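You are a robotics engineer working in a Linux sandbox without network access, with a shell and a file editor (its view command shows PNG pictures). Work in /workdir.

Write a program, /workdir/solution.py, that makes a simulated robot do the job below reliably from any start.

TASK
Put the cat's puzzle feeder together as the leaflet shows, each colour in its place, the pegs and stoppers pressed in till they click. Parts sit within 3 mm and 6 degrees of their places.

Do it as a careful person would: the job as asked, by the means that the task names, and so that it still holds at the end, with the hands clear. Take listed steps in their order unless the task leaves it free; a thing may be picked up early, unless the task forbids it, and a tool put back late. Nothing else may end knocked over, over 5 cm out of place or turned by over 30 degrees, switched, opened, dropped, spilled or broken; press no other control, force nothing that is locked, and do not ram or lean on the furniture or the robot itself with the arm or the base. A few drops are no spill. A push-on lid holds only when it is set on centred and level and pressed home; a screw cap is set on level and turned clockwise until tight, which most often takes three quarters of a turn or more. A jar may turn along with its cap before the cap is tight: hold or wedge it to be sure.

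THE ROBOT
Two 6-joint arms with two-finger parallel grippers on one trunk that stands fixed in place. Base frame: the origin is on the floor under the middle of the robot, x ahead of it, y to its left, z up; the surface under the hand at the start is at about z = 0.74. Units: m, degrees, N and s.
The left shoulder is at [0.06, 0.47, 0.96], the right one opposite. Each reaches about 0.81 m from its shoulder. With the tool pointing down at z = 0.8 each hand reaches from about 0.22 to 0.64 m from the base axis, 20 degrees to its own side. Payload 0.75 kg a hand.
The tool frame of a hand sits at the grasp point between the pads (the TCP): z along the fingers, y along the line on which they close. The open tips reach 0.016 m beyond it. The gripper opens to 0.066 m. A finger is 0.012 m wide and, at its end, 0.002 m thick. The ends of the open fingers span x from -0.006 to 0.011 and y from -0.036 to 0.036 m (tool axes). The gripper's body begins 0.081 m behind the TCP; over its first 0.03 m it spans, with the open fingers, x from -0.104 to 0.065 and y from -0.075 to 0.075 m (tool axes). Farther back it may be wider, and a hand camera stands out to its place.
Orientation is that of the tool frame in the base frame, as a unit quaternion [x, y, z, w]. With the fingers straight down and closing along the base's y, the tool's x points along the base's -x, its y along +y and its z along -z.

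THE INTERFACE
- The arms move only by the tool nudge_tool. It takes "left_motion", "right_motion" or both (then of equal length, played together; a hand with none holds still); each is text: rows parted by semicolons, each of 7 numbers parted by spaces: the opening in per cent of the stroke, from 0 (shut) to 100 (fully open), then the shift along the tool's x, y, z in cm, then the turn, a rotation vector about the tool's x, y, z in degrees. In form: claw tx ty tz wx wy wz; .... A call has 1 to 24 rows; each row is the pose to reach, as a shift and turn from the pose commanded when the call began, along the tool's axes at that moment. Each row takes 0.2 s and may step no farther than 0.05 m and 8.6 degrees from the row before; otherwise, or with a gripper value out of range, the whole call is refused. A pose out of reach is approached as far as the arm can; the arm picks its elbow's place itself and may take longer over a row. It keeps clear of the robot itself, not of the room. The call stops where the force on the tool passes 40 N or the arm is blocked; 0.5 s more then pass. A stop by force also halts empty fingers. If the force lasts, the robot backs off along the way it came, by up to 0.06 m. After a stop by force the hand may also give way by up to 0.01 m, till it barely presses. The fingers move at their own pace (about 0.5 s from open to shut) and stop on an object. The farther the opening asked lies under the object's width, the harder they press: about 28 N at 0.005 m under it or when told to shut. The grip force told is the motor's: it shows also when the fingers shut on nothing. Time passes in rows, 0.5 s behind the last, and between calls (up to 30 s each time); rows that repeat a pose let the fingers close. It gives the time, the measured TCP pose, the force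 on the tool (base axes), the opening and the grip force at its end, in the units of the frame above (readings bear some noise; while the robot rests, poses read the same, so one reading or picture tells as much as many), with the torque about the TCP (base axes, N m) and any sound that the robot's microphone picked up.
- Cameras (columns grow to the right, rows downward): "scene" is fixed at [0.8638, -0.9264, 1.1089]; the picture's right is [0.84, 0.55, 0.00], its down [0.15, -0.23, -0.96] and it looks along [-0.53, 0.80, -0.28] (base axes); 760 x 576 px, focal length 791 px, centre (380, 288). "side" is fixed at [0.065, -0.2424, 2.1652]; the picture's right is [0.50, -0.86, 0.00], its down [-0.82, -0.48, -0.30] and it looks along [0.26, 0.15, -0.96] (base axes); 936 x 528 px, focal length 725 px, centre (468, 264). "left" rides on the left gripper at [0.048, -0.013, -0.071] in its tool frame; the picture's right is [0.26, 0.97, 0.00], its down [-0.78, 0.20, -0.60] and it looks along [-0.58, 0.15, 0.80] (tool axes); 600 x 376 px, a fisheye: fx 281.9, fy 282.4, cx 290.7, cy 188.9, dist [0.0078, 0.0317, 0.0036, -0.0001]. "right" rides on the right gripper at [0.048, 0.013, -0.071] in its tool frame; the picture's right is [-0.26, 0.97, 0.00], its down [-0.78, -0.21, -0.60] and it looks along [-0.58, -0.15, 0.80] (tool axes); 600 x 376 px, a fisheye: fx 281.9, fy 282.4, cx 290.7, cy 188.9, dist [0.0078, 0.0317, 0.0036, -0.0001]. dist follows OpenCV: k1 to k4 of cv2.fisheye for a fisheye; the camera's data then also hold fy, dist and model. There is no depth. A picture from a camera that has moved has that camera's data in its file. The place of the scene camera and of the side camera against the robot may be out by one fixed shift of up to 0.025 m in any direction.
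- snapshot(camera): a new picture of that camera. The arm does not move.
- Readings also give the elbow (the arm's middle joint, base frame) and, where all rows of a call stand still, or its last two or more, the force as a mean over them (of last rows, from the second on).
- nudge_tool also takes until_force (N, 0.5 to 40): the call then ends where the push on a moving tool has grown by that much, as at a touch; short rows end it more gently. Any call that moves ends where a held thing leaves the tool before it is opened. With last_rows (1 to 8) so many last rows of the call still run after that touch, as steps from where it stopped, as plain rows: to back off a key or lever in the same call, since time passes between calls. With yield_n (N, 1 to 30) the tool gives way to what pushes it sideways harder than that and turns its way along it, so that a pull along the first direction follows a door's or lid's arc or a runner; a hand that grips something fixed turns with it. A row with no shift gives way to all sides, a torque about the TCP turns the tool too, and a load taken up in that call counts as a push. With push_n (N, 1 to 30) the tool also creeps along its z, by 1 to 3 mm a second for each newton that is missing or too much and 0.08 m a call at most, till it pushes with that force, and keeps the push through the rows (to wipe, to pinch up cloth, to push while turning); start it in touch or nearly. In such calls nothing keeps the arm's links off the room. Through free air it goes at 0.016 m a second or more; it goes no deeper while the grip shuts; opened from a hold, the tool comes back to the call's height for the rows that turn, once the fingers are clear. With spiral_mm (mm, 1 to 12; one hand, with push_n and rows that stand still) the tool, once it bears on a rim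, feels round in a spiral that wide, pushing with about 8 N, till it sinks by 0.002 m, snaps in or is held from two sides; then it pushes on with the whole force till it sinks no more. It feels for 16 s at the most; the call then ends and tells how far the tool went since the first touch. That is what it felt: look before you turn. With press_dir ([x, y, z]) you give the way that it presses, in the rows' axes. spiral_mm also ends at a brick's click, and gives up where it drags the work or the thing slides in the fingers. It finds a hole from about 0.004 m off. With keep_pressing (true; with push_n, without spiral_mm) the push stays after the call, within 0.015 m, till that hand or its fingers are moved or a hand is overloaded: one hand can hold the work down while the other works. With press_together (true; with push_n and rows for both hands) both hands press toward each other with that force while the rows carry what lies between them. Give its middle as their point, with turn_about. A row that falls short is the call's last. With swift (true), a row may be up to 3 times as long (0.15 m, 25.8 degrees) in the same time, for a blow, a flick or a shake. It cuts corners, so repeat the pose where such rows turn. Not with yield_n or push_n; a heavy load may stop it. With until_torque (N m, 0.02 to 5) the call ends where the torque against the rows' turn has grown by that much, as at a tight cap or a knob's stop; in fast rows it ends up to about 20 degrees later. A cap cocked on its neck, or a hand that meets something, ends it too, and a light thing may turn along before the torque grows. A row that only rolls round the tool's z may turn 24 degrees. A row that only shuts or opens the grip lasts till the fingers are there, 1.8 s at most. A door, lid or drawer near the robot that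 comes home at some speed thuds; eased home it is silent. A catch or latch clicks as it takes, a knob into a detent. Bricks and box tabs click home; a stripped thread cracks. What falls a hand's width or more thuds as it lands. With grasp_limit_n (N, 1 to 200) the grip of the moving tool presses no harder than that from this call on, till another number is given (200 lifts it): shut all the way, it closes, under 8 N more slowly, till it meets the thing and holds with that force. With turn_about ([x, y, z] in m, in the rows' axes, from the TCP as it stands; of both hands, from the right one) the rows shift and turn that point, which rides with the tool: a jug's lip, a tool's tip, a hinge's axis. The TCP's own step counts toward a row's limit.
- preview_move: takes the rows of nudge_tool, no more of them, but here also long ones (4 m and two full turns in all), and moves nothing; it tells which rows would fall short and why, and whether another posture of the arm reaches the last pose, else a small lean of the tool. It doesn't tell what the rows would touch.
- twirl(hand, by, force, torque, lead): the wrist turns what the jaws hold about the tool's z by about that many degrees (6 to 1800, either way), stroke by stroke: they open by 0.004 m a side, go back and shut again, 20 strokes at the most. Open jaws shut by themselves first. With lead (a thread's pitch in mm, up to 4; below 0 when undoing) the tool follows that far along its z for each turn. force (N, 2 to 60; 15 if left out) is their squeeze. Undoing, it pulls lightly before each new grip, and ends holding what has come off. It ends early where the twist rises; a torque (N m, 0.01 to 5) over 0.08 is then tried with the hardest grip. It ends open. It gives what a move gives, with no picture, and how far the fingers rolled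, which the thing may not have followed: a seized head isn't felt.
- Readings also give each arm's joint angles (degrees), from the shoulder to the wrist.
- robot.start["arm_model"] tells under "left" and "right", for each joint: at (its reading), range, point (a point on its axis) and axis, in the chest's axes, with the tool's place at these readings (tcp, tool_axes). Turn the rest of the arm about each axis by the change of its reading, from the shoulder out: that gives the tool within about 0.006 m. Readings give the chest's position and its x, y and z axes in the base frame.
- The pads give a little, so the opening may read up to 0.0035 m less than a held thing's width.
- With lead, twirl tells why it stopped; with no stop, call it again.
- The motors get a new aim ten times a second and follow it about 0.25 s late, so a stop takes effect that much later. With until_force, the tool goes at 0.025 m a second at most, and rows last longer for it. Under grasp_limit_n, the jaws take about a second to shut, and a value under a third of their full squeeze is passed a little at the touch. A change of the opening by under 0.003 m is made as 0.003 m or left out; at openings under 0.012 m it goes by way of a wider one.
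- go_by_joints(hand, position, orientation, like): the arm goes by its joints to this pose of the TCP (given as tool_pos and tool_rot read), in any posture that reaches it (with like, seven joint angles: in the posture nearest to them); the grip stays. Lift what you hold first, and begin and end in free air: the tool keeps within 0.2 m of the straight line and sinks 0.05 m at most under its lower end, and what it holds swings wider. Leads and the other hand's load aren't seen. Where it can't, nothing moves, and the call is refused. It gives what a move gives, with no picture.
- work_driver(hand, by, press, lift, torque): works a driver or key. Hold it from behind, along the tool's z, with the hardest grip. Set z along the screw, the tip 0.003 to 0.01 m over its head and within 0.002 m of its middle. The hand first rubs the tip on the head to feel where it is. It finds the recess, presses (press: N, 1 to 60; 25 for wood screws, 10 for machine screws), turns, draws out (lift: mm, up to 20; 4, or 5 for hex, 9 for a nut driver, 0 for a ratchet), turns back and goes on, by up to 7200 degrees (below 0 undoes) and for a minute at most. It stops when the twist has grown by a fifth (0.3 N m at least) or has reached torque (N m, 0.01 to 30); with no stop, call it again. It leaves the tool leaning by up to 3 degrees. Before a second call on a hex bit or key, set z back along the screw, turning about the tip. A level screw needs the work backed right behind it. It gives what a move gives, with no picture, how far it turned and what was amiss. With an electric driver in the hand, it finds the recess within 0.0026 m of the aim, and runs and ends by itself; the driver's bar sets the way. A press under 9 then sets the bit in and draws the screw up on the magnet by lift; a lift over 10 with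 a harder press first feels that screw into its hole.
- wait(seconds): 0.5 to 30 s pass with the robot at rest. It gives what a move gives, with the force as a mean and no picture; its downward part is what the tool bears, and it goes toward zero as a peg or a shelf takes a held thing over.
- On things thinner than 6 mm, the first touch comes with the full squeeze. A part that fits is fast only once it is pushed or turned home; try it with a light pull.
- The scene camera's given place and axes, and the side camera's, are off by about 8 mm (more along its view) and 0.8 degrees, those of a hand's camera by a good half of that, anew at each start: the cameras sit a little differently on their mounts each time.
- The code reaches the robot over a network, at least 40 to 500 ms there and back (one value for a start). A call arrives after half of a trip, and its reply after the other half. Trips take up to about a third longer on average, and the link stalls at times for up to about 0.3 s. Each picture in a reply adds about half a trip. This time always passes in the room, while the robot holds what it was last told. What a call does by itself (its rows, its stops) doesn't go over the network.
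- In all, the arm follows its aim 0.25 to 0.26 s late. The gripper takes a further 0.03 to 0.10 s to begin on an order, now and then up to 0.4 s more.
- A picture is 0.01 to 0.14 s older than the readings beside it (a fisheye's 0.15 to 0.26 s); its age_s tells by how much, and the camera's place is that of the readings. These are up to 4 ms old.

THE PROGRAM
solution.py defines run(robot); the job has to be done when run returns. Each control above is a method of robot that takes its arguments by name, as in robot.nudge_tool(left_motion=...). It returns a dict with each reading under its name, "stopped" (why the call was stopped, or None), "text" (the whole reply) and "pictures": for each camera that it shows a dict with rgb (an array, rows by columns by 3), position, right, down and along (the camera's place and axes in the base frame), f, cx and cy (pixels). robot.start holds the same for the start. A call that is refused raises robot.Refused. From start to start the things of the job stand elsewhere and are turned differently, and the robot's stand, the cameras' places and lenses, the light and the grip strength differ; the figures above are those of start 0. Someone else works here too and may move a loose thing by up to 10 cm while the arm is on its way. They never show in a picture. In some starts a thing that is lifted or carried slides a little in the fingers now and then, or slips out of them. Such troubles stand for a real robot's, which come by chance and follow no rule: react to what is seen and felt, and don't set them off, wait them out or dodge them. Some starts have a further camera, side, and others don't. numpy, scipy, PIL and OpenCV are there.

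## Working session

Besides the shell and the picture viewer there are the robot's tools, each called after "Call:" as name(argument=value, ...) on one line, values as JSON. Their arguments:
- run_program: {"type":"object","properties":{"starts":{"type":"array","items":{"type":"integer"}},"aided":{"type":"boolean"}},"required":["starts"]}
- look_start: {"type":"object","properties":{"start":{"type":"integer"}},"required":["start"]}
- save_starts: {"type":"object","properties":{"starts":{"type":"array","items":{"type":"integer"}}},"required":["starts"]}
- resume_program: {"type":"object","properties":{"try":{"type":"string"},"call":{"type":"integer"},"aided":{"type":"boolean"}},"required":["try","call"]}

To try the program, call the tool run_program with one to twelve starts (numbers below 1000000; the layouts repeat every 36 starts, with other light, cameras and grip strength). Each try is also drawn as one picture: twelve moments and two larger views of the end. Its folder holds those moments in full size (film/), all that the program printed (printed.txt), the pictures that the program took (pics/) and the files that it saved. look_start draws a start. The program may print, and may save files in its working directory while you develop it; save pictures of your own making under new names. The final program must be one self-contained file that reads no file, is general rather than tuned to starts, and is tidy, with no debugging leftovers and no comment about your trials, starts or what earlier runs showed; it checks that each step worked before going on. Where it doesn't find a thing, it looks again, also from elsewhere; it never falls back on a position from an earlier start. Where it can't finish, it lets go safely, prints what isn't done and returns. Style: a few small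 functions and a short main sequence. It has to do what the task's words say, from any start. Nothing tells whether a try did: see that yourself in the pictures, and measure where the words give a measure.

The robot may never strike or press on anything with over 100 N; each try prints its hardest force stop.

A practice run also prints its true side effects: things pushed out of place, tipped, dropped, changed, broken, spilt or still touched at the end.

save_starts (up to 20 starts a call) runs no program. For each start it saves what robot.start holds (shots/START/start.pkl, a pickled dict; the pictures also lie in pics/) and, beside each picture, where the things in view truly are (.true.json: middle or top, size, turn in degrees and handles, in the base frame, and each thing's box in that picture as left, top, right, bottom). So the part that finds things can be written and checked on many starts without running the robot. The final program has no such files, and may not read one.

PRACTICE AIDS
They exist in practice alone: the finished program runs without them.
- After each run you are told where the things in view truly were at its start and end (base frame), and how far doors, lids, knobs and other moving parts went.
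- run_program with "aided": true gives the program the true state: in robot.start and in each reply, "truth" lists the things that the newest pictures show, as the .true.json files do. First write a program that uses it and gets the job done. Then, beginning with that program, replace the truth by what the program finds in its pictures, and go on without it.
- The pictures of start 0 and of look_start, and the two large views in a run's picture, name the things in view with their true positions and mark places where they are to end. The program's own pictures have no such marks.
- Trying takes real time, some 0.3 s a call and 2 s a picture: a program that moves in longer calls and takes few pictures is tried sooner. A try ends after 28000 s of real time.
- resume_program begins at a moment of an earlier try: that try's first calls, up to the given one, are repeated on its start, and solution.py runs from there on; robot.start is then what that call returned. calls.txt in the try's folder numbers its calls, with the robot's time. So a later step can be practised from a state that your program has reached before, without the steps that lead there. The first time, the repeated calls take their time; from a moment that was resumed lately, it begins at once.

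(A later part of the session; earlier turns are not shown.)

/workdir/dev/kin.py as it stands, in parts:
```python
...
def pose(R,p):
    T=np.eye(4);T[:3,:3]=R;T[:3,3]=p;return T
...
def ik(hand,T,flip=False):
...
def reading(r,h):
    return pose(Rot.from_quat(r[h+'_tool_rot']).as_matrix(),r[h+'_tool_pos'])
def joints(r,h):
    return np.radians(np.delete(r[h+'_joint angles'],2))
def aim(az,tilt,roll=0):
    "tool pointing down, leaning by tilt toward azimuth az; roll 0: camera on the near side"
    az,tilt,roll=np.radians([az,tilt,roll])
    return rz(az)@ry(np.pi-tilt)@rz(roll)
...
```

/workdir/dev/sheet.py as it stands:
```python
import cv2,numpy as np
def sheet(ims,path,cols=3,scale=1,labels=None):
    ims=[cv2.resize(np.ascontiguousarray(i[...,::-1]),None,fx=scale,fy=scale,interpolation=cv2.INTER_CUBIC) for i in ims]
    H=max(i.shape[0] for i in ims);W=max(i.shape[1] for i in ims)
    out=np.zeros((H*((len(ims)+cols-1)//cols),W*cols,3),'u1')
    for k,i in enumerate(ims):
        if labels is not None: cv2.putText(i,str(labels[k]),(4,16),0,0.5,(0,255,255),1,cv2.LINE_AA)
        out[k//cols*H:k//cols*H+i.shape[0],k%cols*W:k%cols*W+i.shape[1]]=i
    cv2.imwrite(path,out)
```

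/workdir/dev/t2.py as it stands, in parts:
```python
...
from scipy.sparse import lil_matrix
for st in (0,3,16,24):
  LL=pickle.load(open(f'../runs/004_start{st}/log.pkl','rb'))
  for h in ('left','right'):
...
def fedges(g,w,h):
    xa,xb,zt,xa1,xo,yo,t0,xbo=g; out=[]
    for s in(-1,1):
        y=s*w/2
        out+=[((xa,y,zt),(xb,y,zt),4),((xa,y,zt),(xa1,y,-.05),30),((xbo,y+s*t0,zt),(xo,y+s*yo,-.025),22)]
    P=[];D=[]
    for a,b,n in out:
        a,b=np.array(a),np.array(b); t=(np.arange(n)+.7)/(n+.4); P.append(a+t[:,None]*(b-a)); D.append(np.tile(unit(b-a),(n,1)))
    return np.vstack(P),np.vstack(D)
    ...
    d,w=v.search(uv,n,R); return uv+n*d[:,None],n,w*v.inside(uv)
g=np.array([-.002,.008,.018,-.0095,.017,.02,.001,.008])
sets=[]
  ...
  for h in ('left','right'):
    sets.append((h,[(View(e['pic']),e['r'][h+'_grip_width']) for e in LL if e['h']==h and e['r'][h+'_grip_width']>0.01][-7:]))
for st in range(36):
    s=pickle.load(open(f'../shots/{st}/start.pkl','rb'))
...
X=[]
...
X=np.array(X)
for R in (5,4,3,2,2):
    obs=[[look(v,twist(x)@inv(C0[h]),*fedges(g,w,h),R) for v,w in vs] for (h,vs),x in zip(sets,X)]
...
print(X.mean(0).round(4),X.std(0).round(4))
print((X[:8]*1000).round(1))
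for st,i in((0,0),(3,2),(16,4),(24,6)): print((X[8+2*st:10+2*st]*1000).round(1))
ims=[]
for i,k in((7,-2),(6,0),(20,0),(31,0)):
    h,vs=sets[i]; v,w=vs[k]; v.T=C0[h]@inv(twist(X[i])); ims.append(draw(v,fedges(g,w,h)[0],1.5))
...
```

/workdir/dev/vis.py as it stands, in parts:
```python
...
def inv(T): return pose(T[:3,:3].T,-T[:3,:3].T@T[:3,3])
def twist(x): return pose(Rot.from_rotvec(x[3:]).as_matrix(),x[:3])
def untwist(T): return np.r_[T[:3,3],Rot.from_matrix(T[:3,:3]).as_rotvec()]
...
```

View /workdir/pics/a.png

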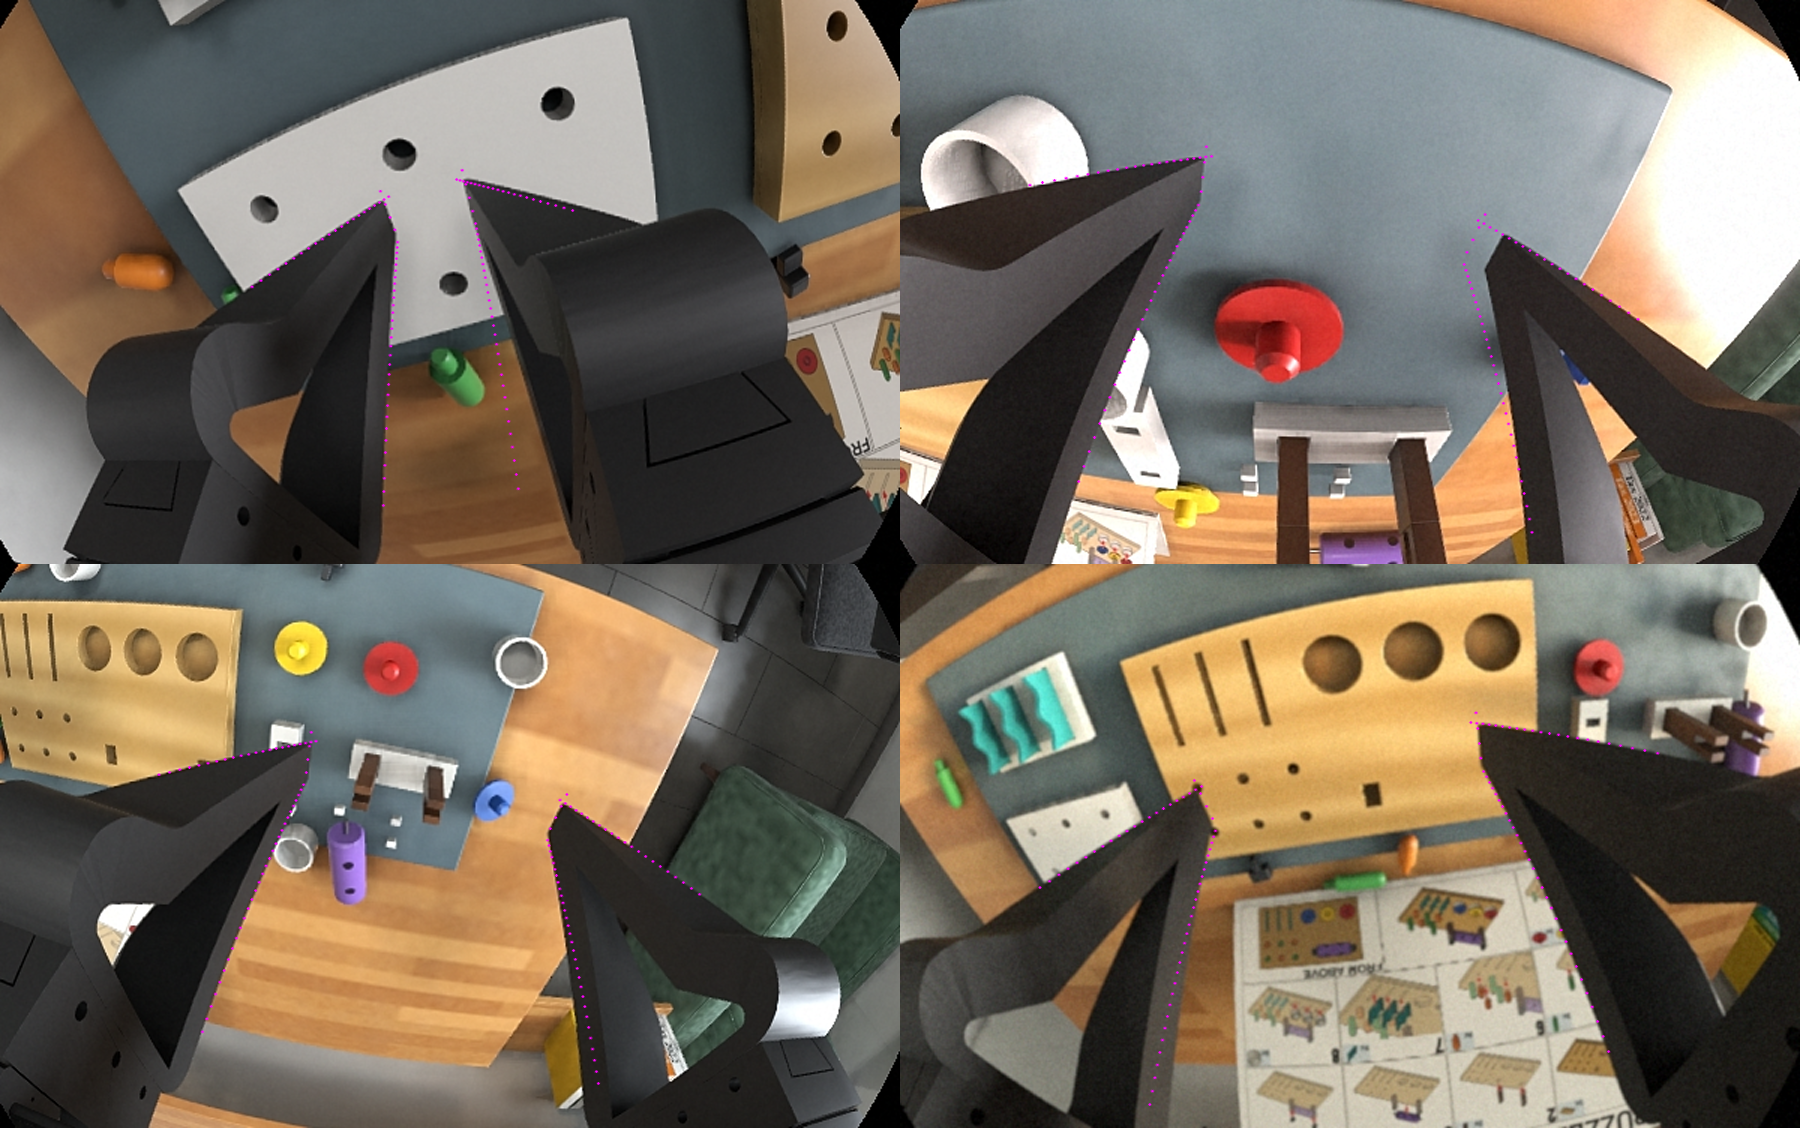

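```bash
cd /workdir; cat > solution.py <<'E'
import sys, time, pickle
sys.path.insert(0,'/workdir/dev')
from vis import *
def run(robot):
    log=[]; cmd={}; grip={'left':100,'right':100}; rng=np.random.default_rng(int(robot.start['left_tool_pos'][0]*1e4))
    def go(h,p,az,tilt,roll=0):
        T=pose(aim(az,tilt,roll),p); cmd[h]=T
        return robot.go_by_joints(hand=h,position=list(p),orientation=Rot.from_matrix(T[:3,:3]).as_quat().tolist())
    def nudge(h,T,n=1,hold=0):
        x=untwist(inv(cmd[h])@T); cmd[h]=T
        rows=['%g '%grip[h]+' '.join('%.4f'%a for a in np.r_[x[:3]*100,np.degrees(x[3:])]*min(1,(k+1)/n)) for k in range(n+hold)]
        return robot.nudge_tool(**{h+'_motion':';'.join(rows)})
    def rec(tag,h,r,pic=True):
        log.append(dict(tag=tag,h=h,T=cmd[h],r=r,pic=robot.snapshot(camera=h)['pictures'][h] if pic else None))
    for h,s in(('left',1),('right',-1)):
        go(h,[0.58,0.40*s,0.93],0,15)
        for g in (100,60,30,0):
            grip[h]=g; rec('finger',h,nudge(h,cmd[h],1,2))
    grip['left']=50
    nudge('left',cmd['left'])
    grip['right']=100
    nudge('right',cmd['right'])
    go('right',[0.42,-0.06,1.12],60,35)
    for roll in (0,90):
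        go('left',[0.45,0.06,1.0],-30,40,roll)
        r=robot.wait(seconds=0.5); rec('look','right',r)
    go('left',[0.3,0.35,1.0],0,0)
    h='right'
    az=rng.uniform(10,50); r=go(h,[0.42,-0.10,0.83],az,rng.uniform(10,40)); rec('small',h,r,False); T0=cmd[h]
    rec('small',h,robot.wait(seconds=2))
    for k in range(30):
        x=untwist(inv(T0)@cmd[h])*.7+rng.normal(size=6)*[.004,.004,.004,.004,.004,.004]*rng.choice([.5,1,2])
        rec('small',h,nudge(h,T0@twist(x)),False)
        rec('small',h,robot.wait(seconds=0.5),k%2==0)
    pickle.dump(log,open('log.pkl','wb'))
E
```

```text
(no output)
```

Call:
run_program(starts=[3,8,17,24,25,33])

```text
start 3: the program ran to its end; ended at 96 s after 106 calls; force stops 0; side effects: none; picture: runs/005_start3/film.png
truly, at the start (base frame, m): puzzle feeder base middle [0.456, 0.028, 0.763], turned -89.0 degrees; wavy fence middle [0.373, -0.217, 0.771], turned -89.0 degrees; wavy fence middle [0.374, -0.263, 0.771], turned -89.0 degrees; wavy fence middle [0.374, -0.309, 0.771], turned -89.0 degrees; treat well middle [0.483, 0.458, 0.764], turned 7.0 degrees; treat well middle [0.323, 0.322, 0.767], turned -89.0 degrees; treat well middle [0.323, 0.242, 0.767], turned -89.0 degrees; knob cover middle [0.404, 0.42, 0.766], turned -16.0 degrees; knob cover middle [0.385, 0.32, 0.766], turned -4.0 degrees; knob cover middle [0.31, 0.4, 0.766], turned 14.0 degrees; forked post middle [0.477, 0.394, 0.794], turned -89.0 degrees; forked post middle [0.478, 0.334, 0.794], turned -89.0 degrees; treat drum middle [0.552, 0.339, 0.777], turned -89.0 degrees; tall peg middle [0.302, -0.311, 0.761], turned 155.0 degrees; short peg middle [0.473, -0.165, 0.761], turned 128.0 degrees; tall peg middle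 [0.518, -0.175, 0.761], turned -85.0 degrees
truly, at the end (base frame, m): puzzle feeder base middle [0.456, 0.028, 0.763], turned -89.0 degrees; wavy fence middle [0.373, -0.217, 0.771], turned -89.0 degrees; wavy fence middle [0.374, -0.263, 0.771], turned -89.0 degrees; wavy fence middle [0.374, -0.309, 0.771], turned -89.0 degrees; treat well middle [0.483, 0.458, 0.764], turned 7.0 degrees; treat well middle [0.323, 0.322, 0.767], turned -89.0 degrees; treat well middle [0.323, 0.242, 0.767], turned -89.0 degrees; knob cover middle [0.404, 0.42, 0.766], turned -16.0 degrees; knob cover middle [0.385, 0.32, 0.766], turned -4.0 degrees; knob cover middle [0.31, 0.4, 0.766], turned 14.0 degrees; forked post middle [0.477, 0.394, 0.794], turned -89.0 degrees; forked post middle [0.478, 0.334, 0.794], turned -89.0 degrees; treat drum middle [0.552, 0.339, 0.777], turned -89.0 degrees; tall peg middle [0.302, -0.311, 0.761], turned 155.0 degrees; short peg middle [0.473, -0.165, 0.761], turned 128.0 degrees; tall peg middle [0.518, -0.175, 0.761], turned -85.0 degrees

start 8: the program ran to its end; ended at 102 s after 106 calls; force stops 0; side effects: none; picture: runs/005_start8/film.png
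truly, at the start (base frame, m): puzzle feeder base middle [0.502, 0.008, 0.763], turned -90.0 degrees; wavy fence middle [0.415, -0.235, 0.771], turned -90.0 degrees; wavy fence middle [0.414, -0.281, 0.771], turned -90.0 degrees; wavy fence middle [0.414, -0.327, 0.771], turned -90.0 degrees; treat well middle [0.378, 0.421, 0.767], turned -168.0 degrees; treat well middle [0.374, 0.304, 0.767], turned -90.0 degrees; treat well middle [0.613, 0.423, 0.767], turned 51.0 degrees; knob cover middle [0.452, 0.444, 0.76], turned -58.0 degrees; knob cover middle [0.352, 0.171, 0.766], turned -89.0 degrees; knob cover middle [0.533, 0.444, 0.76], turned -19.0 degrees; forked post middle [0.53, 0.373, 0.794], turned -90.0 degrees; forked post middle [0.529, 0.313, 0.794], turned -90.0 degrees; treat drum middle [0.653, 0.324, 0.769], turned 27.0 degrees; tall peg middle [0.63, -0.287, 0.761], turned 6.0 degrees; short peg middle [0.629, -0.202, 0.761], turned -6.0 degrees; tall peg middle [0.374, -0.122, 0.761], turned -14.0 degrees
truly, at the end (base frame, m): puzzle feeder base middle [0.502, 0.008, 0.763], turned -90.0 degrees; wavy fence middle [0.415, -0.235, 0.771], turned -90.0 degrees; wavy fence middle [0.414, -0.281, 0.771], turned -90.0 degrees; wavy fence middle [0.414, -0.327, 0.771], turned -90.0 degrees; treat well middle [0.378, 0.421, 0.767], turned -168.0 degrees; treat well middle [0.374, 0.304, 0.767], turned -90.0 degrees; treat well middle [0.613, 0.423, 0.767], turned 51.0 degrees; knob cover middle [0.452, 0.444, 0.76], turned -58.0 degrees; knob cover middle [0.352, 0.171, 0.766], turned -89.0 degrees; knob cover middle [0.533, 0.444, 0.76], turned -19.0 degrees; forked post middle [0.53, 0.373, 0.794], turned -90.0 degrees; forked post middle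 [0.529, 0.313, 0.794], turned -90.0 degrees; treat drum middle [0.653, 0.324, 0.769], turned 27.0 degrees; tall peg middle [0.63, -0.287, 0.761], turned 6.0 degrees; short peg middle [0.629, -0.202, 0.761], turned -6.0 degrees; tall peg middle [0.374, -0.122, 0.761], turned -14.0 degrees

start 17: the program ran to its end; ended at 114 s after 106 calls; force stops 0; side effects: none; picture: runs/005_start17/film.png
truly, at the start (base frame, m): puzzle feeder base middle [0.455, 0.04, 0.763], turned -90.0 degrees; wavy fence middle [0.37, -0.204, 0.771], turned -90.0 degrees; wavy fence middle [0.37, -0.25, 0.771], turned -90.0 degrees; wavy fence middle [0.37, -0.296, 0.771], turned -90.0 degrees; treat well middle [0.327, 0.472, 0.763], turned 50.0 degrees; treat well middle [0.325, 0.266, 0.767], turned 60.0 degrees; treat well middle [0.304, 0.087, 0.767], turned -20.0 degrees; knob cover middle [0.4, 0.335, 0.766], turned -90.0 degrees; knob cover middle [0.4, 0.255, 0.766], turned -90.0 degrees; knob cover middle [0.426, 0.42, 0.766], turned -91.0 degrees; forked post middle [0.48, 0.405, 0.794], turned -90.0 degrees; forked post middle [0.48, 0.345, 0.794], turned -90.0 degrees; treat drum middle [0.555, 0.35, 0.777], turned -90.0 degrees; tall peg middle [0.348, -0.372, 0.761], turned 62.0 degrees; short peg middle [0.405, -0.159, 0.761], turned -153.0 degrees; tall peg middle [0.638, -0.262, 0.749], turned -158.0 degrees
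truly, at the end (base frame, m): puzzle feeder base middle [0.455, 0.04, 0.763], turned -90.0 degrees; wavy fence middle [0.37, -0.204, 0.771], turned -90.0 degrees; wavy fence middle [0.37, -0.25, 0.771], turned -90.0 degrees; wavy fence middle [0.37, -0.296, 0.771], turned -90.0 degrees; treat well middle [0.327, 0.472, 0.763], turned 50.0 degrees; treat well middle [0.325, 0.266, 0.767], turned 60.0 degrees; treat well middle [0.304, 0.087, 0.767], turned -20.0 degrees; knob cover middle [0.4, 0.335, 0.766], turned -90.0 degrees; knob cover middle [0.4, 0.255, 0.766], turned -90.0 degrees; knob cover middle [0.426, 0.42, 0.766], turned -91.0 degrees; forked post middle [0.48, 0.405, 0.794], turned -90.0 degrees; forked post middle [0.48, 0.345, 0.794], turned -90.0 degrees; treat drum middle [0.555, 0.35, 0.777], turned -90.0 degrees; tall peg middle [0.348, -0.372, 0.761], turned 62.0 degrees; short peg middle [0.405, -0.159, 0.761], turned -153.0 degrees; tall peg middle [0.638, -0.262, 0.749], turned -158.0 degrees

start 24: the program ran to its end; ended at 134 s after 106 calls; force stops 0; side effects: none; picture: runs/005_start24/film.png
truly, at the start (base frame, m): puzzle feeder base middle [0.455, -0.06, 0.763], turned -90.0 degrees; wavy fence middle [0.37, -0.304, 0.771], turned -90.0 degrees; wavy fence middle [0.37, -0.35, 0.771], turned -90.0 degrees; wavy fence middle [0.37, -0.396, 0.771], turned -90.0 degrees; treat well middle [0.337, 0.148, 0.767], turned -12.0 degrees; treat well middle [0.424, 0.156, 0.767], turned 58.0 degrees; treat well middle [0.308, 0.066, 0.767], turned 76.0 degrees; knob cover middle [0.4, 0.235, 0.766], turned -90.0 degrees; knob cover middle [0.593, 0.172, 0.766], turned -88.0 degrees; knob cover middle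 [0.411, 0.374, 0.761], turned 10.0 degrees; forked post middle [0.48, 0.305, 0.794], turned -90.0 degrees; forked post middle [0.48, 0.245, 0.794], turned -90.0 degrees; treat drum middle [0.735, 0.337, 0.759], turned 93.0 degrees; tall peg middle [0.353, -0.437, 0.761], turned 97.0 degrees; short peg middle [0.492, -0.512, 0.749], turned -25.0 degrees; tall peg middle [0.605, -0.378, 0.758], turned 27.0 degrees
truly, at the end (base frame, m): puzzle feeder base middle [0.455, -0.06, 0.763], turned -90.0 degrees; wavy fence middle [0.37, -0.304, 0.771], turned -90.0 degrees; wavy fence middle [0.37, -0.35, 0.771], turned -90.0 degrees; wavy fence middle [0.37, -0.396, 0.771], turned -90.0 degrees; treat well middle [0.337, 0.148, 0.767], turned -12.0 degrees; treat well middle [0.424, 0.156, 0.767], turned 58.0 degrees; treat well middle [0.308, 0.066, 0.767], turned 76.0 degrees; knob cover middle [0.4, 0.235, 0.766], turned -90.0 degrees; knob cover middle [0.593, 0.172, 0.766], turned -88.0 degrees; knob cover middle [0.411, 0.374, 0.761], turned 10.0 degrees; forked post middle [0.48, 0.305, 0.794], turned -90.0 degrees; forked post middle [0.48, 0.245, 0.794], turned -90.0 degrees; treat drum middle [0.735, 0.337, 0.759], turned 93.0 degrees; tall peg middle [0.353, -0.437, 0.761], turned 97.0 degrees; short peg middle [0.492, -0.512, 0.749], turned -25.0 degrees; tall peg middle [0.605, -0.378, 0.758], turned 27.0 degrees

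start 25: the program ran to its end; ended at 128 s after 106 calls; force stops 0; side effects: none; picture: runs/005_start25/film.png
truly, at the start (base frame, m): puzzle feeder base middle [0.455, -0.06, 0.763], turned -90.0 degrees; wavy fence middle [0.37, -0.304, 0.771], turned -90.0 degrees; wavy fence middle [0.37, -0.35, 0.771], turned -90.0 degrees; wavy fence middle [0.37, -0.396, 0.771], turned -90.0 degrees; treat well middle [0.302, 0.304, 0.767], turned 104.0 degrees; treat well middle [0.319, 0.204, 0.767], turned 128.0 degrees; treat well middle [0.303, 0.122, 0.767], turned -173.0 degrees; knob cover middle [0.43, 0.236, 0.766], turned -176.0 degrees; knob cover middle [0.412, 0.146, 0.766], turned 110.0 degrees; knob cover middle [0.377, 0.34, 0.766], turned 56.0 degrees; forked post middle [0.48, 0.305, 0.794], turned -90.0 degrees; forked post middle [0.48, 0.245, 0.794], turned -90.0 degrees; treat drum middle [0.567, 0.326, 0.771], turned 134.0 degrees; tall peg middle [0.462, -0.456, 0.761], turned 41.0 degrees; short peg middle [0.334, -0.147, 0.761], turned -36.0 degrees; tall peg middle [0.618, -0.184, 0.749], turned 2.0 degrees
truly, at the end (base frame, m): puzzle feeder base middle [0.455, -0.06, 0.763], turned -90.0 degrees; wavy fence middle [0.37, -0.304, 0.771], turned -90.0 degrees; wavy fence middle [0.37, -0.35, 0.771], turned -90.0 degrees; wavy fence middle [0.37, -0.396, 0.771], turned -90.0 degrees; treat well middle [0.302, 0.304, 0.767], turned 104.0 degrees; treat well middle [0.319, 0.204, 0.767], turned 128.0 degrees; treat well middle [0.303, 0.122, 0.767], turned -173.0 degrees; knob cover middle [0.43, 0.236, 0.766], turned -176.0 degrees; knob cover middle [0.412, 0.146, 0.766], turned 110.0 degrees; knob cover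 middle [0.377, 0.34, 0.766], turned 56.0 degrees; forked post middle [0.48, 0.305, 0.794], turned -90.0 degrees; forked post middle [0.48, 0.245, 0.794], turned -90.0 degrees; treat drum middle [0.567, 0.326, 0.771], turned 134.0 degrees; tall peg middle [0.462, -0.456, 0.761], turned 41.0 degrees; short peg middle [0.334, -0.147, 0.761], turned -36.0 degrees; tall peg middle [0.618, -0.184, 0.749], turned 2.0 degrees

start 33: the program ran to its end; ended at 97 s after 106 calls; force stops 0; side effects: none; picture: runs/005_start33/film.png
truly, at the start (base frame, m): puzzle feeder base middle [0.462, -0.111, 0.763], turned -92.0 degrees; wavy fence middle [0.369, -0.352, 0.771], turned -92.0 degrees; wavy fence middle [0.367, -0.398, 0.771], turned -92.0 degrees; wavy fence middle [0.366, -0.444, 0.771], turned -92.0 degrees; treat well middle [0.344, 0.268, 0.767], turned -92.0 degrees; treat well middle [0.481, 0.302, 0.767], turned 89.0 degrees; treat well middle [0.332, 0.208, 0.767], turned 85.0 degrees; knob cover middle [0.417, 0.186, 0.766], turned -92.0 degrees; knob cover middle [0.414, 0.106, 0.766], turned -92.0 degrees; knob cover middle [0.419, 0.266, 0.766], turned -92.0 degrees; forked post middle [0.499, 0.253, 0.794], turned -92.0 degrees; forked post middle [0.497, 0.193, 0.794], turned -92.0 degrees; treat drum middle [0.572, 0.196, 0.777], turned -92.0 degrees; tall peg middle [0.481, -0.294, 0.761], turned 62.0 degrees; short peg middle [0.569, -0.519, 0.761], turned -103.0 degrees; tall peg middle [0.463, -0.574, 0.749], turned 116.0 degrees
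truly, at the end (base frame, m): puzzle feeder base middle [0.462, -0.111, 0.763], turned -92.0 degrees; wavy fence middle [0.369, -0.352, 0.771], turned -92.0 degrees; wavy fence middle [0.367, -0.398, 0.771], turned -92.0 degrees; wavy fence middle [0.366, -0.444, 0.771], turned -92.0 degrees; treat well middle [0.344, 0.268, 0.767], turned -92.0 degrees; treat well middle [0.481, 0.302, 0.767], turned 89.0 degrees; treat well middle [0.332, 0.208, 0.767], turned 85.0 degrees; knob cover middle [0.417, 0.186, 0.766], turned -92.0 degrees; knob cover middle [0.414, 0.106, 0.766], turned -92.0 degrees; knob cover middle [0.419, 0.266, 0.766], turned -92.0 degrees; forked post middle [0.499, 0.253, 0.794], turned -92.0 degrees; forked post middle [0.497, 0.193, 0.794], turned -92.0 degrees; treat drum middle [0.572, 0.196, 0.777], turned -92.0 degrees; tall peg middle [0.481, -0.294, 0.761], turned 62.0 degrees; short peg middle [0.569, -0.519, 0.761], turned -103.0 degrees; tall peg middle [0.463, -0.574, 0.749], turned 116.0 degrees
```

```bash
cd /workdir/dev; ls -l --time-style=full-iso ../runs/005*/log.pkl ../runs/005*/solution.py | cut -c30-;python3 -c "
import pickle
from sheet import *
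L=pickle.load(open('../runs/005_start24/log.pkl','rb'))
sheet([L[i]['pic']['rgb'] for i in (3,7,8,9)],'../pics/a.png',cols=2,scale=1.5)
"
```

```text
4263 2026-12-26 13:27:02.023229976 +0000 ../runs/005_start17/log.pkl
1737 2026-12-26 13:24:47.621809479 +0000 ../runs/005_start17/solution.py
3661 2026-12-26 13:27:22.971230624 +0000 ../runs/005_start24/log.pkl
1737 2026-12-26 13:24:50.317899739 +0000 ../runs/005_start24/solution.py
3792 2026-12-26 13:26:51.279229644 +0000 ../runs/005_start25/log.pkl
1737 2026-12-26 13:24:19.423758589 +0000 ../runs/005_start25/solution.py
3881 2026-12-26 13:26:22.339228749 +0000 ../runs/005_start3/log.pkl
1737 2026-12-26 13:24:15.536065123 +0000 ../runs/005_start3/solution.py
4255 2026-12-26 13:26:24.327228810 +0000 ../runs/005_start33/log.pkl
1737 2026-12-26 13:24:16.128512819 +0000 ../runs/005_start33/solution.py
3558 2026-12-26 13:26:33.735229101 +0000 ../runs/005_start8/log.pkl
1737 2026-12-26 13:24:19.189049565 +0000 ../runs/005_start8/solution.py
```

View /workdir/pics/a.png

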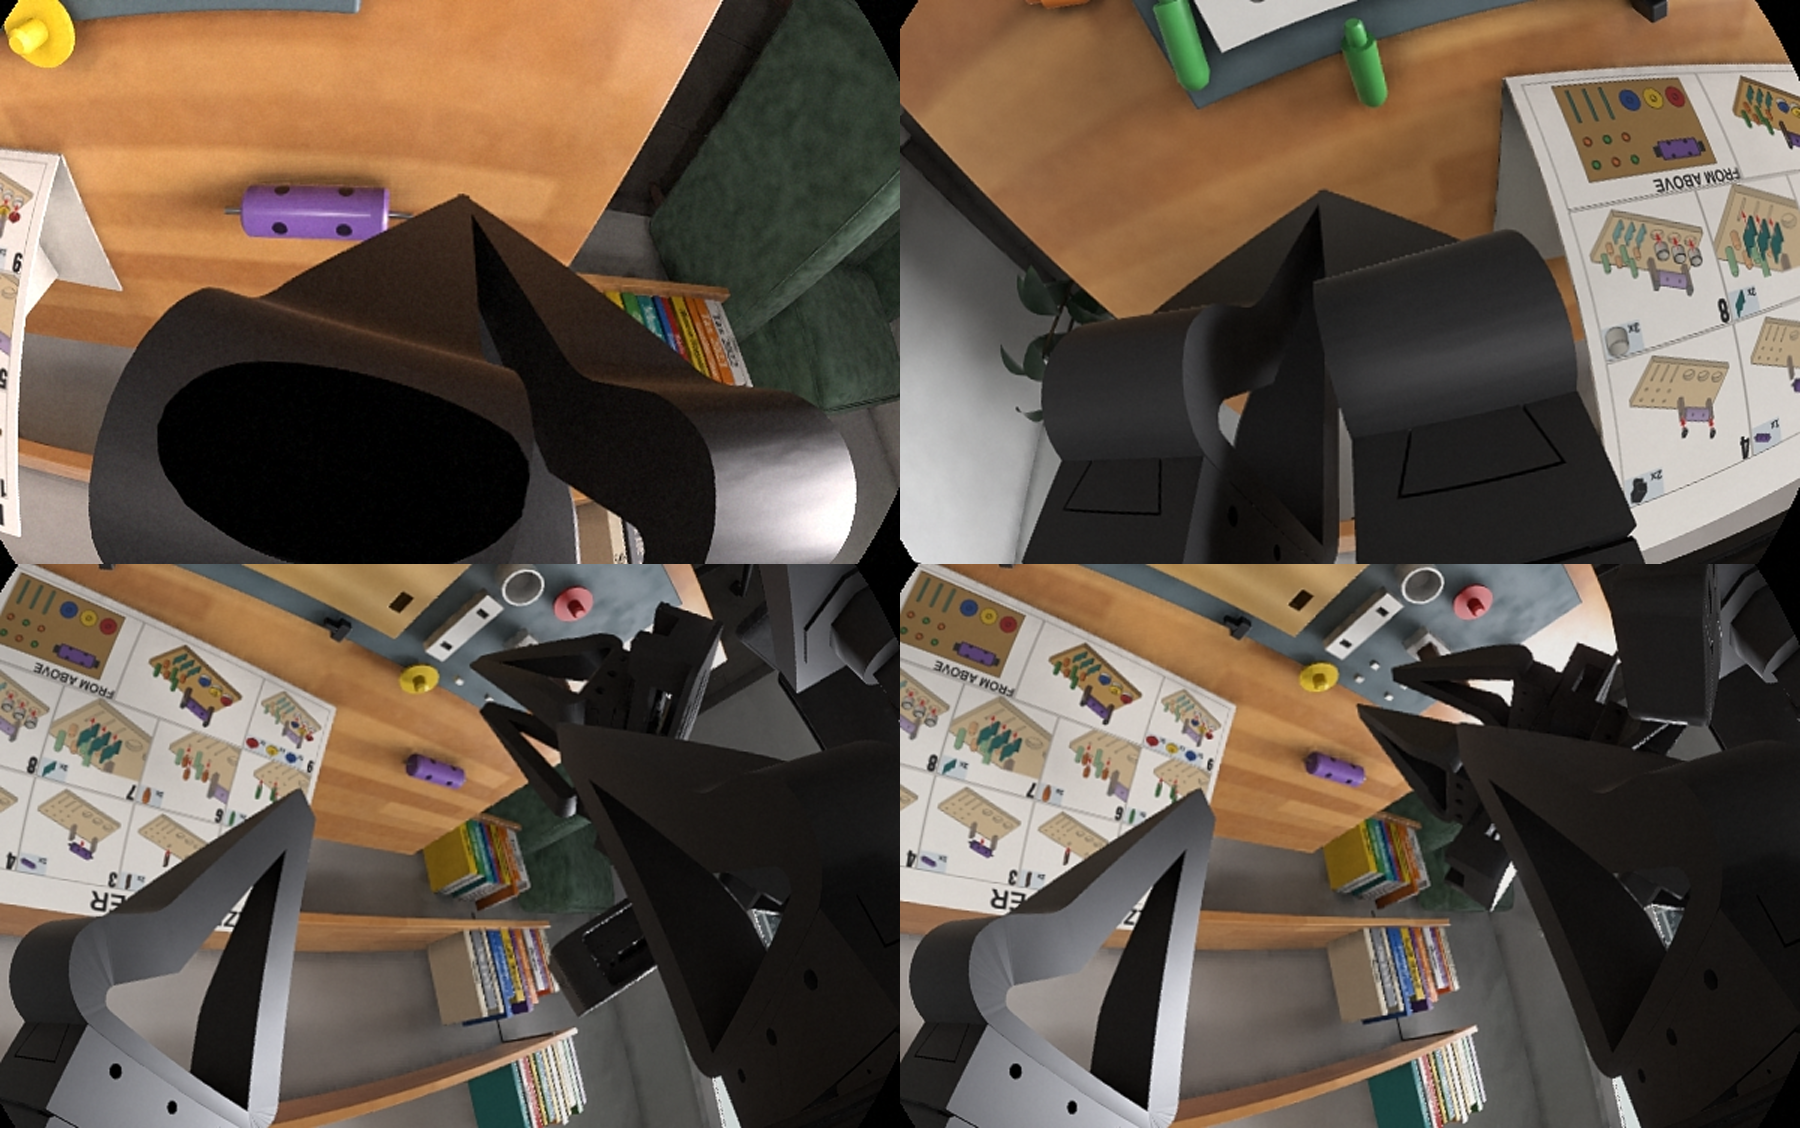

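```bash
cd /workdir/dev; python3 - <<'E'
import re
s=open('t2.py').read()
s=s[:s.index('for st in (0,3,16,24):')]+s[s.index("C0={"):]
s=s.replace("xa,xb,zt,xa1,xo,yo,t0,xbo=g; out=[]","xa,xb,zt,xa1,xo,yo,t0,yi=g; xbo=xb; out=[]")
s=s.replace("(xa1,y,-.05),30)","(xa1,y+s*yi,-.05),30)")
s=s.replace("g=np.array([-.002,.008,.018,-.0095,.017,.02,.001,.008])","g=np.array([-.002,.008,.019,-.014,.017,.02,.001,.004])")
s=s.replace("for st in (0,3,16,24):","for st in (3,8,17,24,25,33):").replace("004_start","005_start")
s=s.replace("if e['h']==h and e['r'][h+'_grip_width']>0.01][-7:]","if e['h']==h and e['tag']=='finger'][:3]")
s=s.replace("for st in range(36):","for st in range(0,36):").replace("for R in (5,4,3,2,2)","for R in (9,7,5,4,3,2,2)")
s=s.replace("for R in (9,","X0=X.copy()\nfor R in (9,")
s=s.replace("print((X[:8]*1000).round(1))","").replace("for st,i in((0,0),(3,2),(16,4),(24,6)): print((X[8+2*st:10+2*st]*1000).round(1))","for i,st in enumerate((3,8,17,24,25,33)): print(((X[12+2*st:14+2*st]-X[2*i:2*i+2])*1000).round(1).ravel())")
s=s.replace("((7,-2),(6,0),(20,0),(31,0))","((7,2),(6,2),(24,0),(35,0))")
open('t2.py','w').write(s)
E
python3 t2.py
cat > t3.py <<'E'
import pickle
from vis import *
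L=pickle.load(open('../runs/005_start24/log.pkl','rb'))
S=[e for e in L if e['tag']=='small']
np.set_printoptions(linewidth=200,precision=2,suppress=True)
prev=None
for e in S[:34]:
    qc=np.degrees(ik('right',e['T'])); q=np.degrees(joints(e['r'],'right')); 
    if prev is not None: print((qc-prev[0]),(q-prev[1]),q-qc,((reading(e['r'],'right')-prev[2])[:3,3]*1000))
    prev=qc,q,reading(e['r'],'right')
E
python3 t3.py
```

```text
[-0.0012  0.0075  0.02   -0.021   0.0165  0.02    0.0003  0.0053] 0.3092828786526201 0.7487052513823984
[-0.0011  0.0082  0.0161 -0.0246  0.0165  0.0201  0.002   0.0064] 0.1747343379009471 0.6183037914616096
[-0.0013  0.0084  0.0156 -0.025   0.0165  0.02    0.0023  0.0065] 0.12414260760168311 0.6624427420730618
[-0.0013  0.0084  0.0155 -0.025   0.0165  0.02    0.0023  0.0065] 0.12150562776159617 0.5662920246841991
[-0.0013  0.0084  0.0155 -0.025   0.0165  0.02    0.0023  0.0065] 0.12368359624639519 0.5752048529261659
[-0.0013  0.0084  0.0155 -0.025   0.0165  0.02    0.0023  0.0065] 0.11936084741687816 0.5448614005833323
[-0.0013  0.0084  0.0155 -0.025   0.0165  0.02    0.0023  0.0065] 0.12348109573441188 0.4377212627003679
[-0.0004 -0.0001 -0.0001  0.     -0.0005 -0.0002] [0.0027 0.0021 0.0047 0.0014 0.0013 0.0029]
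[ 0.  -0.1  0.1  0.1  0.2  0.2 -0.  -0.   0.1  0.3  0.3  0. ]
[-0.  -0.   0.   0.3  0.3  0.2  0.   0.  -0.   0.1 -0.5 -0.2]
[ 0.1  0.1 -0.1  0.8 -0.4 -0.   0.1  0.  -0.   0.6 -0.5 -0.1]
[-0.  -0.2  0.2 -0.3 -0.1 -0.5 -0.  -0.   0.1  0.2  0.3  0.2]
[-0.  -0.1  0.3  0.5  0.4  0.5  0.1 -0.1  0.1  0.1 -1.   0.2]
[ 0.   0.  -0.  -0.1  0.1  0.9 -0.  -0.   0.1  0.5  0.2 -0. ]
[0. 0. 0. 0. 0. 0.] [-0.1  0.   0.2  0.  -0.3  0.1] [ 0.09  0.51 -0.01  0.09  0.21 -0.33] [-0.1 -0.5 -1.3]
[ 0.27 -0.93 -0.2  -0.99  0.91  0.84] [ 0.   0.1  0.1 -0.7  0.8  0.7] [-0.18  1.54  0.29  0.38  0.1  -0.48] [-0.6 -3.6 -0.6]
[0. 0. 0. 0. 0. 0.] [ 0.  -0.1  0.  -0.1  0.   0. ] [-0.18  1.44  0.29  0.28  0.1  -0.48] [ 0.3 -0.3  0. ]
[-0.16  0.54 -0.23  0.25 -0.2  -0.25] [ 0.1  0.   0.   0.  -0.2  0. ] [ 0.08  0.9   0.52  0.03  0.11 -0.22] [0.2 0.6 0.1]
[0. 0. 0. 0. 0. 0.] [ 0.   0.   0.  -0.1  0.   0. ] [ 0.08  0.9   0.52 -0.07  0.11 -0.22] [0.  0.1 0. ]
[ 1.95  3.05 -5.26 -0.97  2.9   2.88] [ 1.7  2.7 -4.5 -0.7  2.4  2.4] [-0.17  0.55  1.27  0.2  -0.39 -0.71] [-1.2 18.6 -2.1]
[0. 0. 0. 0. 0. 0.] [ 0.   0.  -0.1 -0.1  0.1  0.1] [-0.17  0.55  1.17  0.1  -0.29 -0.61] [0.4 0.4 0. ]
[-0.83 -1.02  2.2   0.53 -1.6  -1.26] [-0.3  0.1  0.8  0.  -0.9 -0.3] [ 0.36  1.67 -0.23 -0.44  0.41  0.36] [ 0.4 -3.5 -3.9]
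[0. 0. 0. 0. 0. 0.] [ 0.   0.   0.2  0.  -0.3 -0.1] [ 0.36  1.67 -0.03 -0.44  0.11  0.26] [ 0.  -0.3 -0.9]
[-0.25 -0.35  0.38  0.08  0.16 -0.56] [-0.2 -0.1  0.5  0.1  0.  -0.3] [ 0.41  1.92  0.09 -0.42 -0.05  0.52] [-0.4 -3.1 -2.1]
[0. 0. 0. 0. 0. 0.] [0. 0. 0. 0. 0. 0.] [ 0.41  1.92  0.09 -0.42 -0.05  0.52] [-0.1 -0.2  0.1]
[-0.37 -0.61  3.53  0.3  -2.55 -0.73] [-0.6 -0.1  2.8  0.7 -2.2 -1. ] [ 0.17  2.42 -0.64 -0.02  0.3   0.24] [ -4.1  -9.6 -12.3]
[0. 0. 0. 0. 0. 0.] [-0.1  0.   0.1  0.   0.  -0.1] [ 0.07  2.42 -0.54 -0.02  0.3   0.14] [-0.1 -0.3  0.1]
[-0.12  0.21 -0.81  0.13  0.19 -0.01] [-0.1  0.   0.   0.3  0.  -0.4] [ 0.09  2.21  0.27  0.15  0.11 -0.25] [ 0.7 -0.5  0.2]
[0. 0. 0. 0. 0. 0.] [-0.1 -0.1  0.   0.  -0.1  0. ] [-0.01  2.11  0.27  0.15  0.01 -0.25] [0.3 0.1 0.3]
[-0.24 -0.46 -1.5   0.74  2.34 -0.5 ] [ 0.  -0.4 -1.   0.4  2.1 -0.1] [ 0.23  2.17  0.78 -0.19 -0.23  0.15] [-0.7  0.3  7.3]
[0. 0. 0. 0. 0. 0.] [ 0.   0.  -0.2  0.1  0.3 -0.2] [ 0.23  2.17  0.58 -0.09  0.07 -0.05] [0.2 0.3 1.3]
[-0.06 -0.39  1.08 -0.06 -0.83  0.05] [ 0.  -0.3  0.2  0.1 -0.5  0. ] [ 0.29  2.27 -0.3   0.07  0.4  -0.1 ] [1.  1.  1.4]
[0. 0. 0. 0. 0. 0.] [-0.1  0.   0.1  0.  -0.1  0. ] [ 0.19  2.27 -0.2   0.07  0.3  -0.1 ] [ 0.  -0.2  0.1]
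[ 0.19  0.54 -0.59 -0.16  0.12  0.19] [ 0.  -0.1  0.   0.   0.   0. ] [ 0.01  1.63  0.39  0.23  0.18 -0.29] [ 0.  -0.2  0.2]
[0. 0. 0. 0. 0. 0.] [0. 0. 0. 0. 0. 0.] [ 0.01  1.63  0.39  0.23  0.18 -0.29] [0.1 0.1 0.2]
[ 0.7   0.13 -0.87 -0.3   0.76  0.88] [ 0.3  0.  -0.2 -0.2  0.5  0.5] [-0.39  1.5   1.06  0.33 -0.09 -0.67] [-1.7  0.8  0.9]
[0. 0. 0. 0. 0. 0.] [ 0.2  0.  -0.1 -0.2  0.   0.3] [-0.19  1.5   0.96  0.13 -0.09 -0.37] [-0.4  1.3  1. ]
[-0.59 -1.55  2.42 -0.45 -1.24  0.76] [-0.2 -0.8  1.2 -0.3 -0.8  0.6] [ 0.2   2.26 -0.27  0.29  0.35 -0.53] [ 0.  -3.1  1.6]
[0. 0. 0. 0. 0. 0.] [ 0.  -0.2  0.1  0.   0.   0. ] [ 0.2   2.06 -0.17  0.29  0.35 -0.53] [ 0.1 -0.7  0.2]
[ 1.41  2.89 -4.38  0.22  2.06  0.71] [ 1.2  1.4 -3.3 -0.2  1.9  1.2] [-0.01  0.56  0.92 -0.13  0.19 -0.04] [-0.6 14.5  4.3]
[0. 0. 0. 0. 0. 0.] [ 0.   0.  -0.3  0.   0.1  0. ] [-0.01  0.56  0.62 -0.13  0.29 -0.04] [0.7 0.8 0.4]
[-0.49 -2.44  4.14  1.13 -1.48 -1.82] [-0.2 -1.   3.4  0.9 -1.5 -1.2] [ 0.28  2.   -0.12 -0.36  0.27  0.59] [-9.5 -8.7 -7.4]
[0. 0. 0. 0. 0. 0.] [ 0.  -0.1  0.1  0.   0.   0. ] [ 0.28  1.9  -0.02 -0.36  0.27  0.59] [-0.2 -0.4  0.3]
[-0.57  0.1   0.15  0.32 -0.55 -0.64] [-0.6  0.   0.1  0.5 -0.2 -0.9] [ 0.25  1.81 -0.07 -0.18  0.62  0.33] [ 3.3 -2.3  0.2]
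[0. 0. 0. 0. 0. 0.] [0.  0.  0.  0.1 0.  0. ] [ 0.25  1.81 -0.07 -0.08  0.62  0.33] [ 0.  -0.1  0.1]
[-0.15 -1.63 -0.37 -0.52  1.66  0.1 ] [-0.3 -1.4  0.1 -0.2  1.  -0.2] [ 0.1   2.04  0.41  0.24 -0.04  0.03] [ 1.3 -2.4 11.4]
[0. 0. 0. 0. 0. 0.] [ 0.  -0.1  0.   0.   0.1  0. ] [0.1  1.94 0.41 0.24 0.06 0.03] [ 0.1 -0.3  0.5]
```

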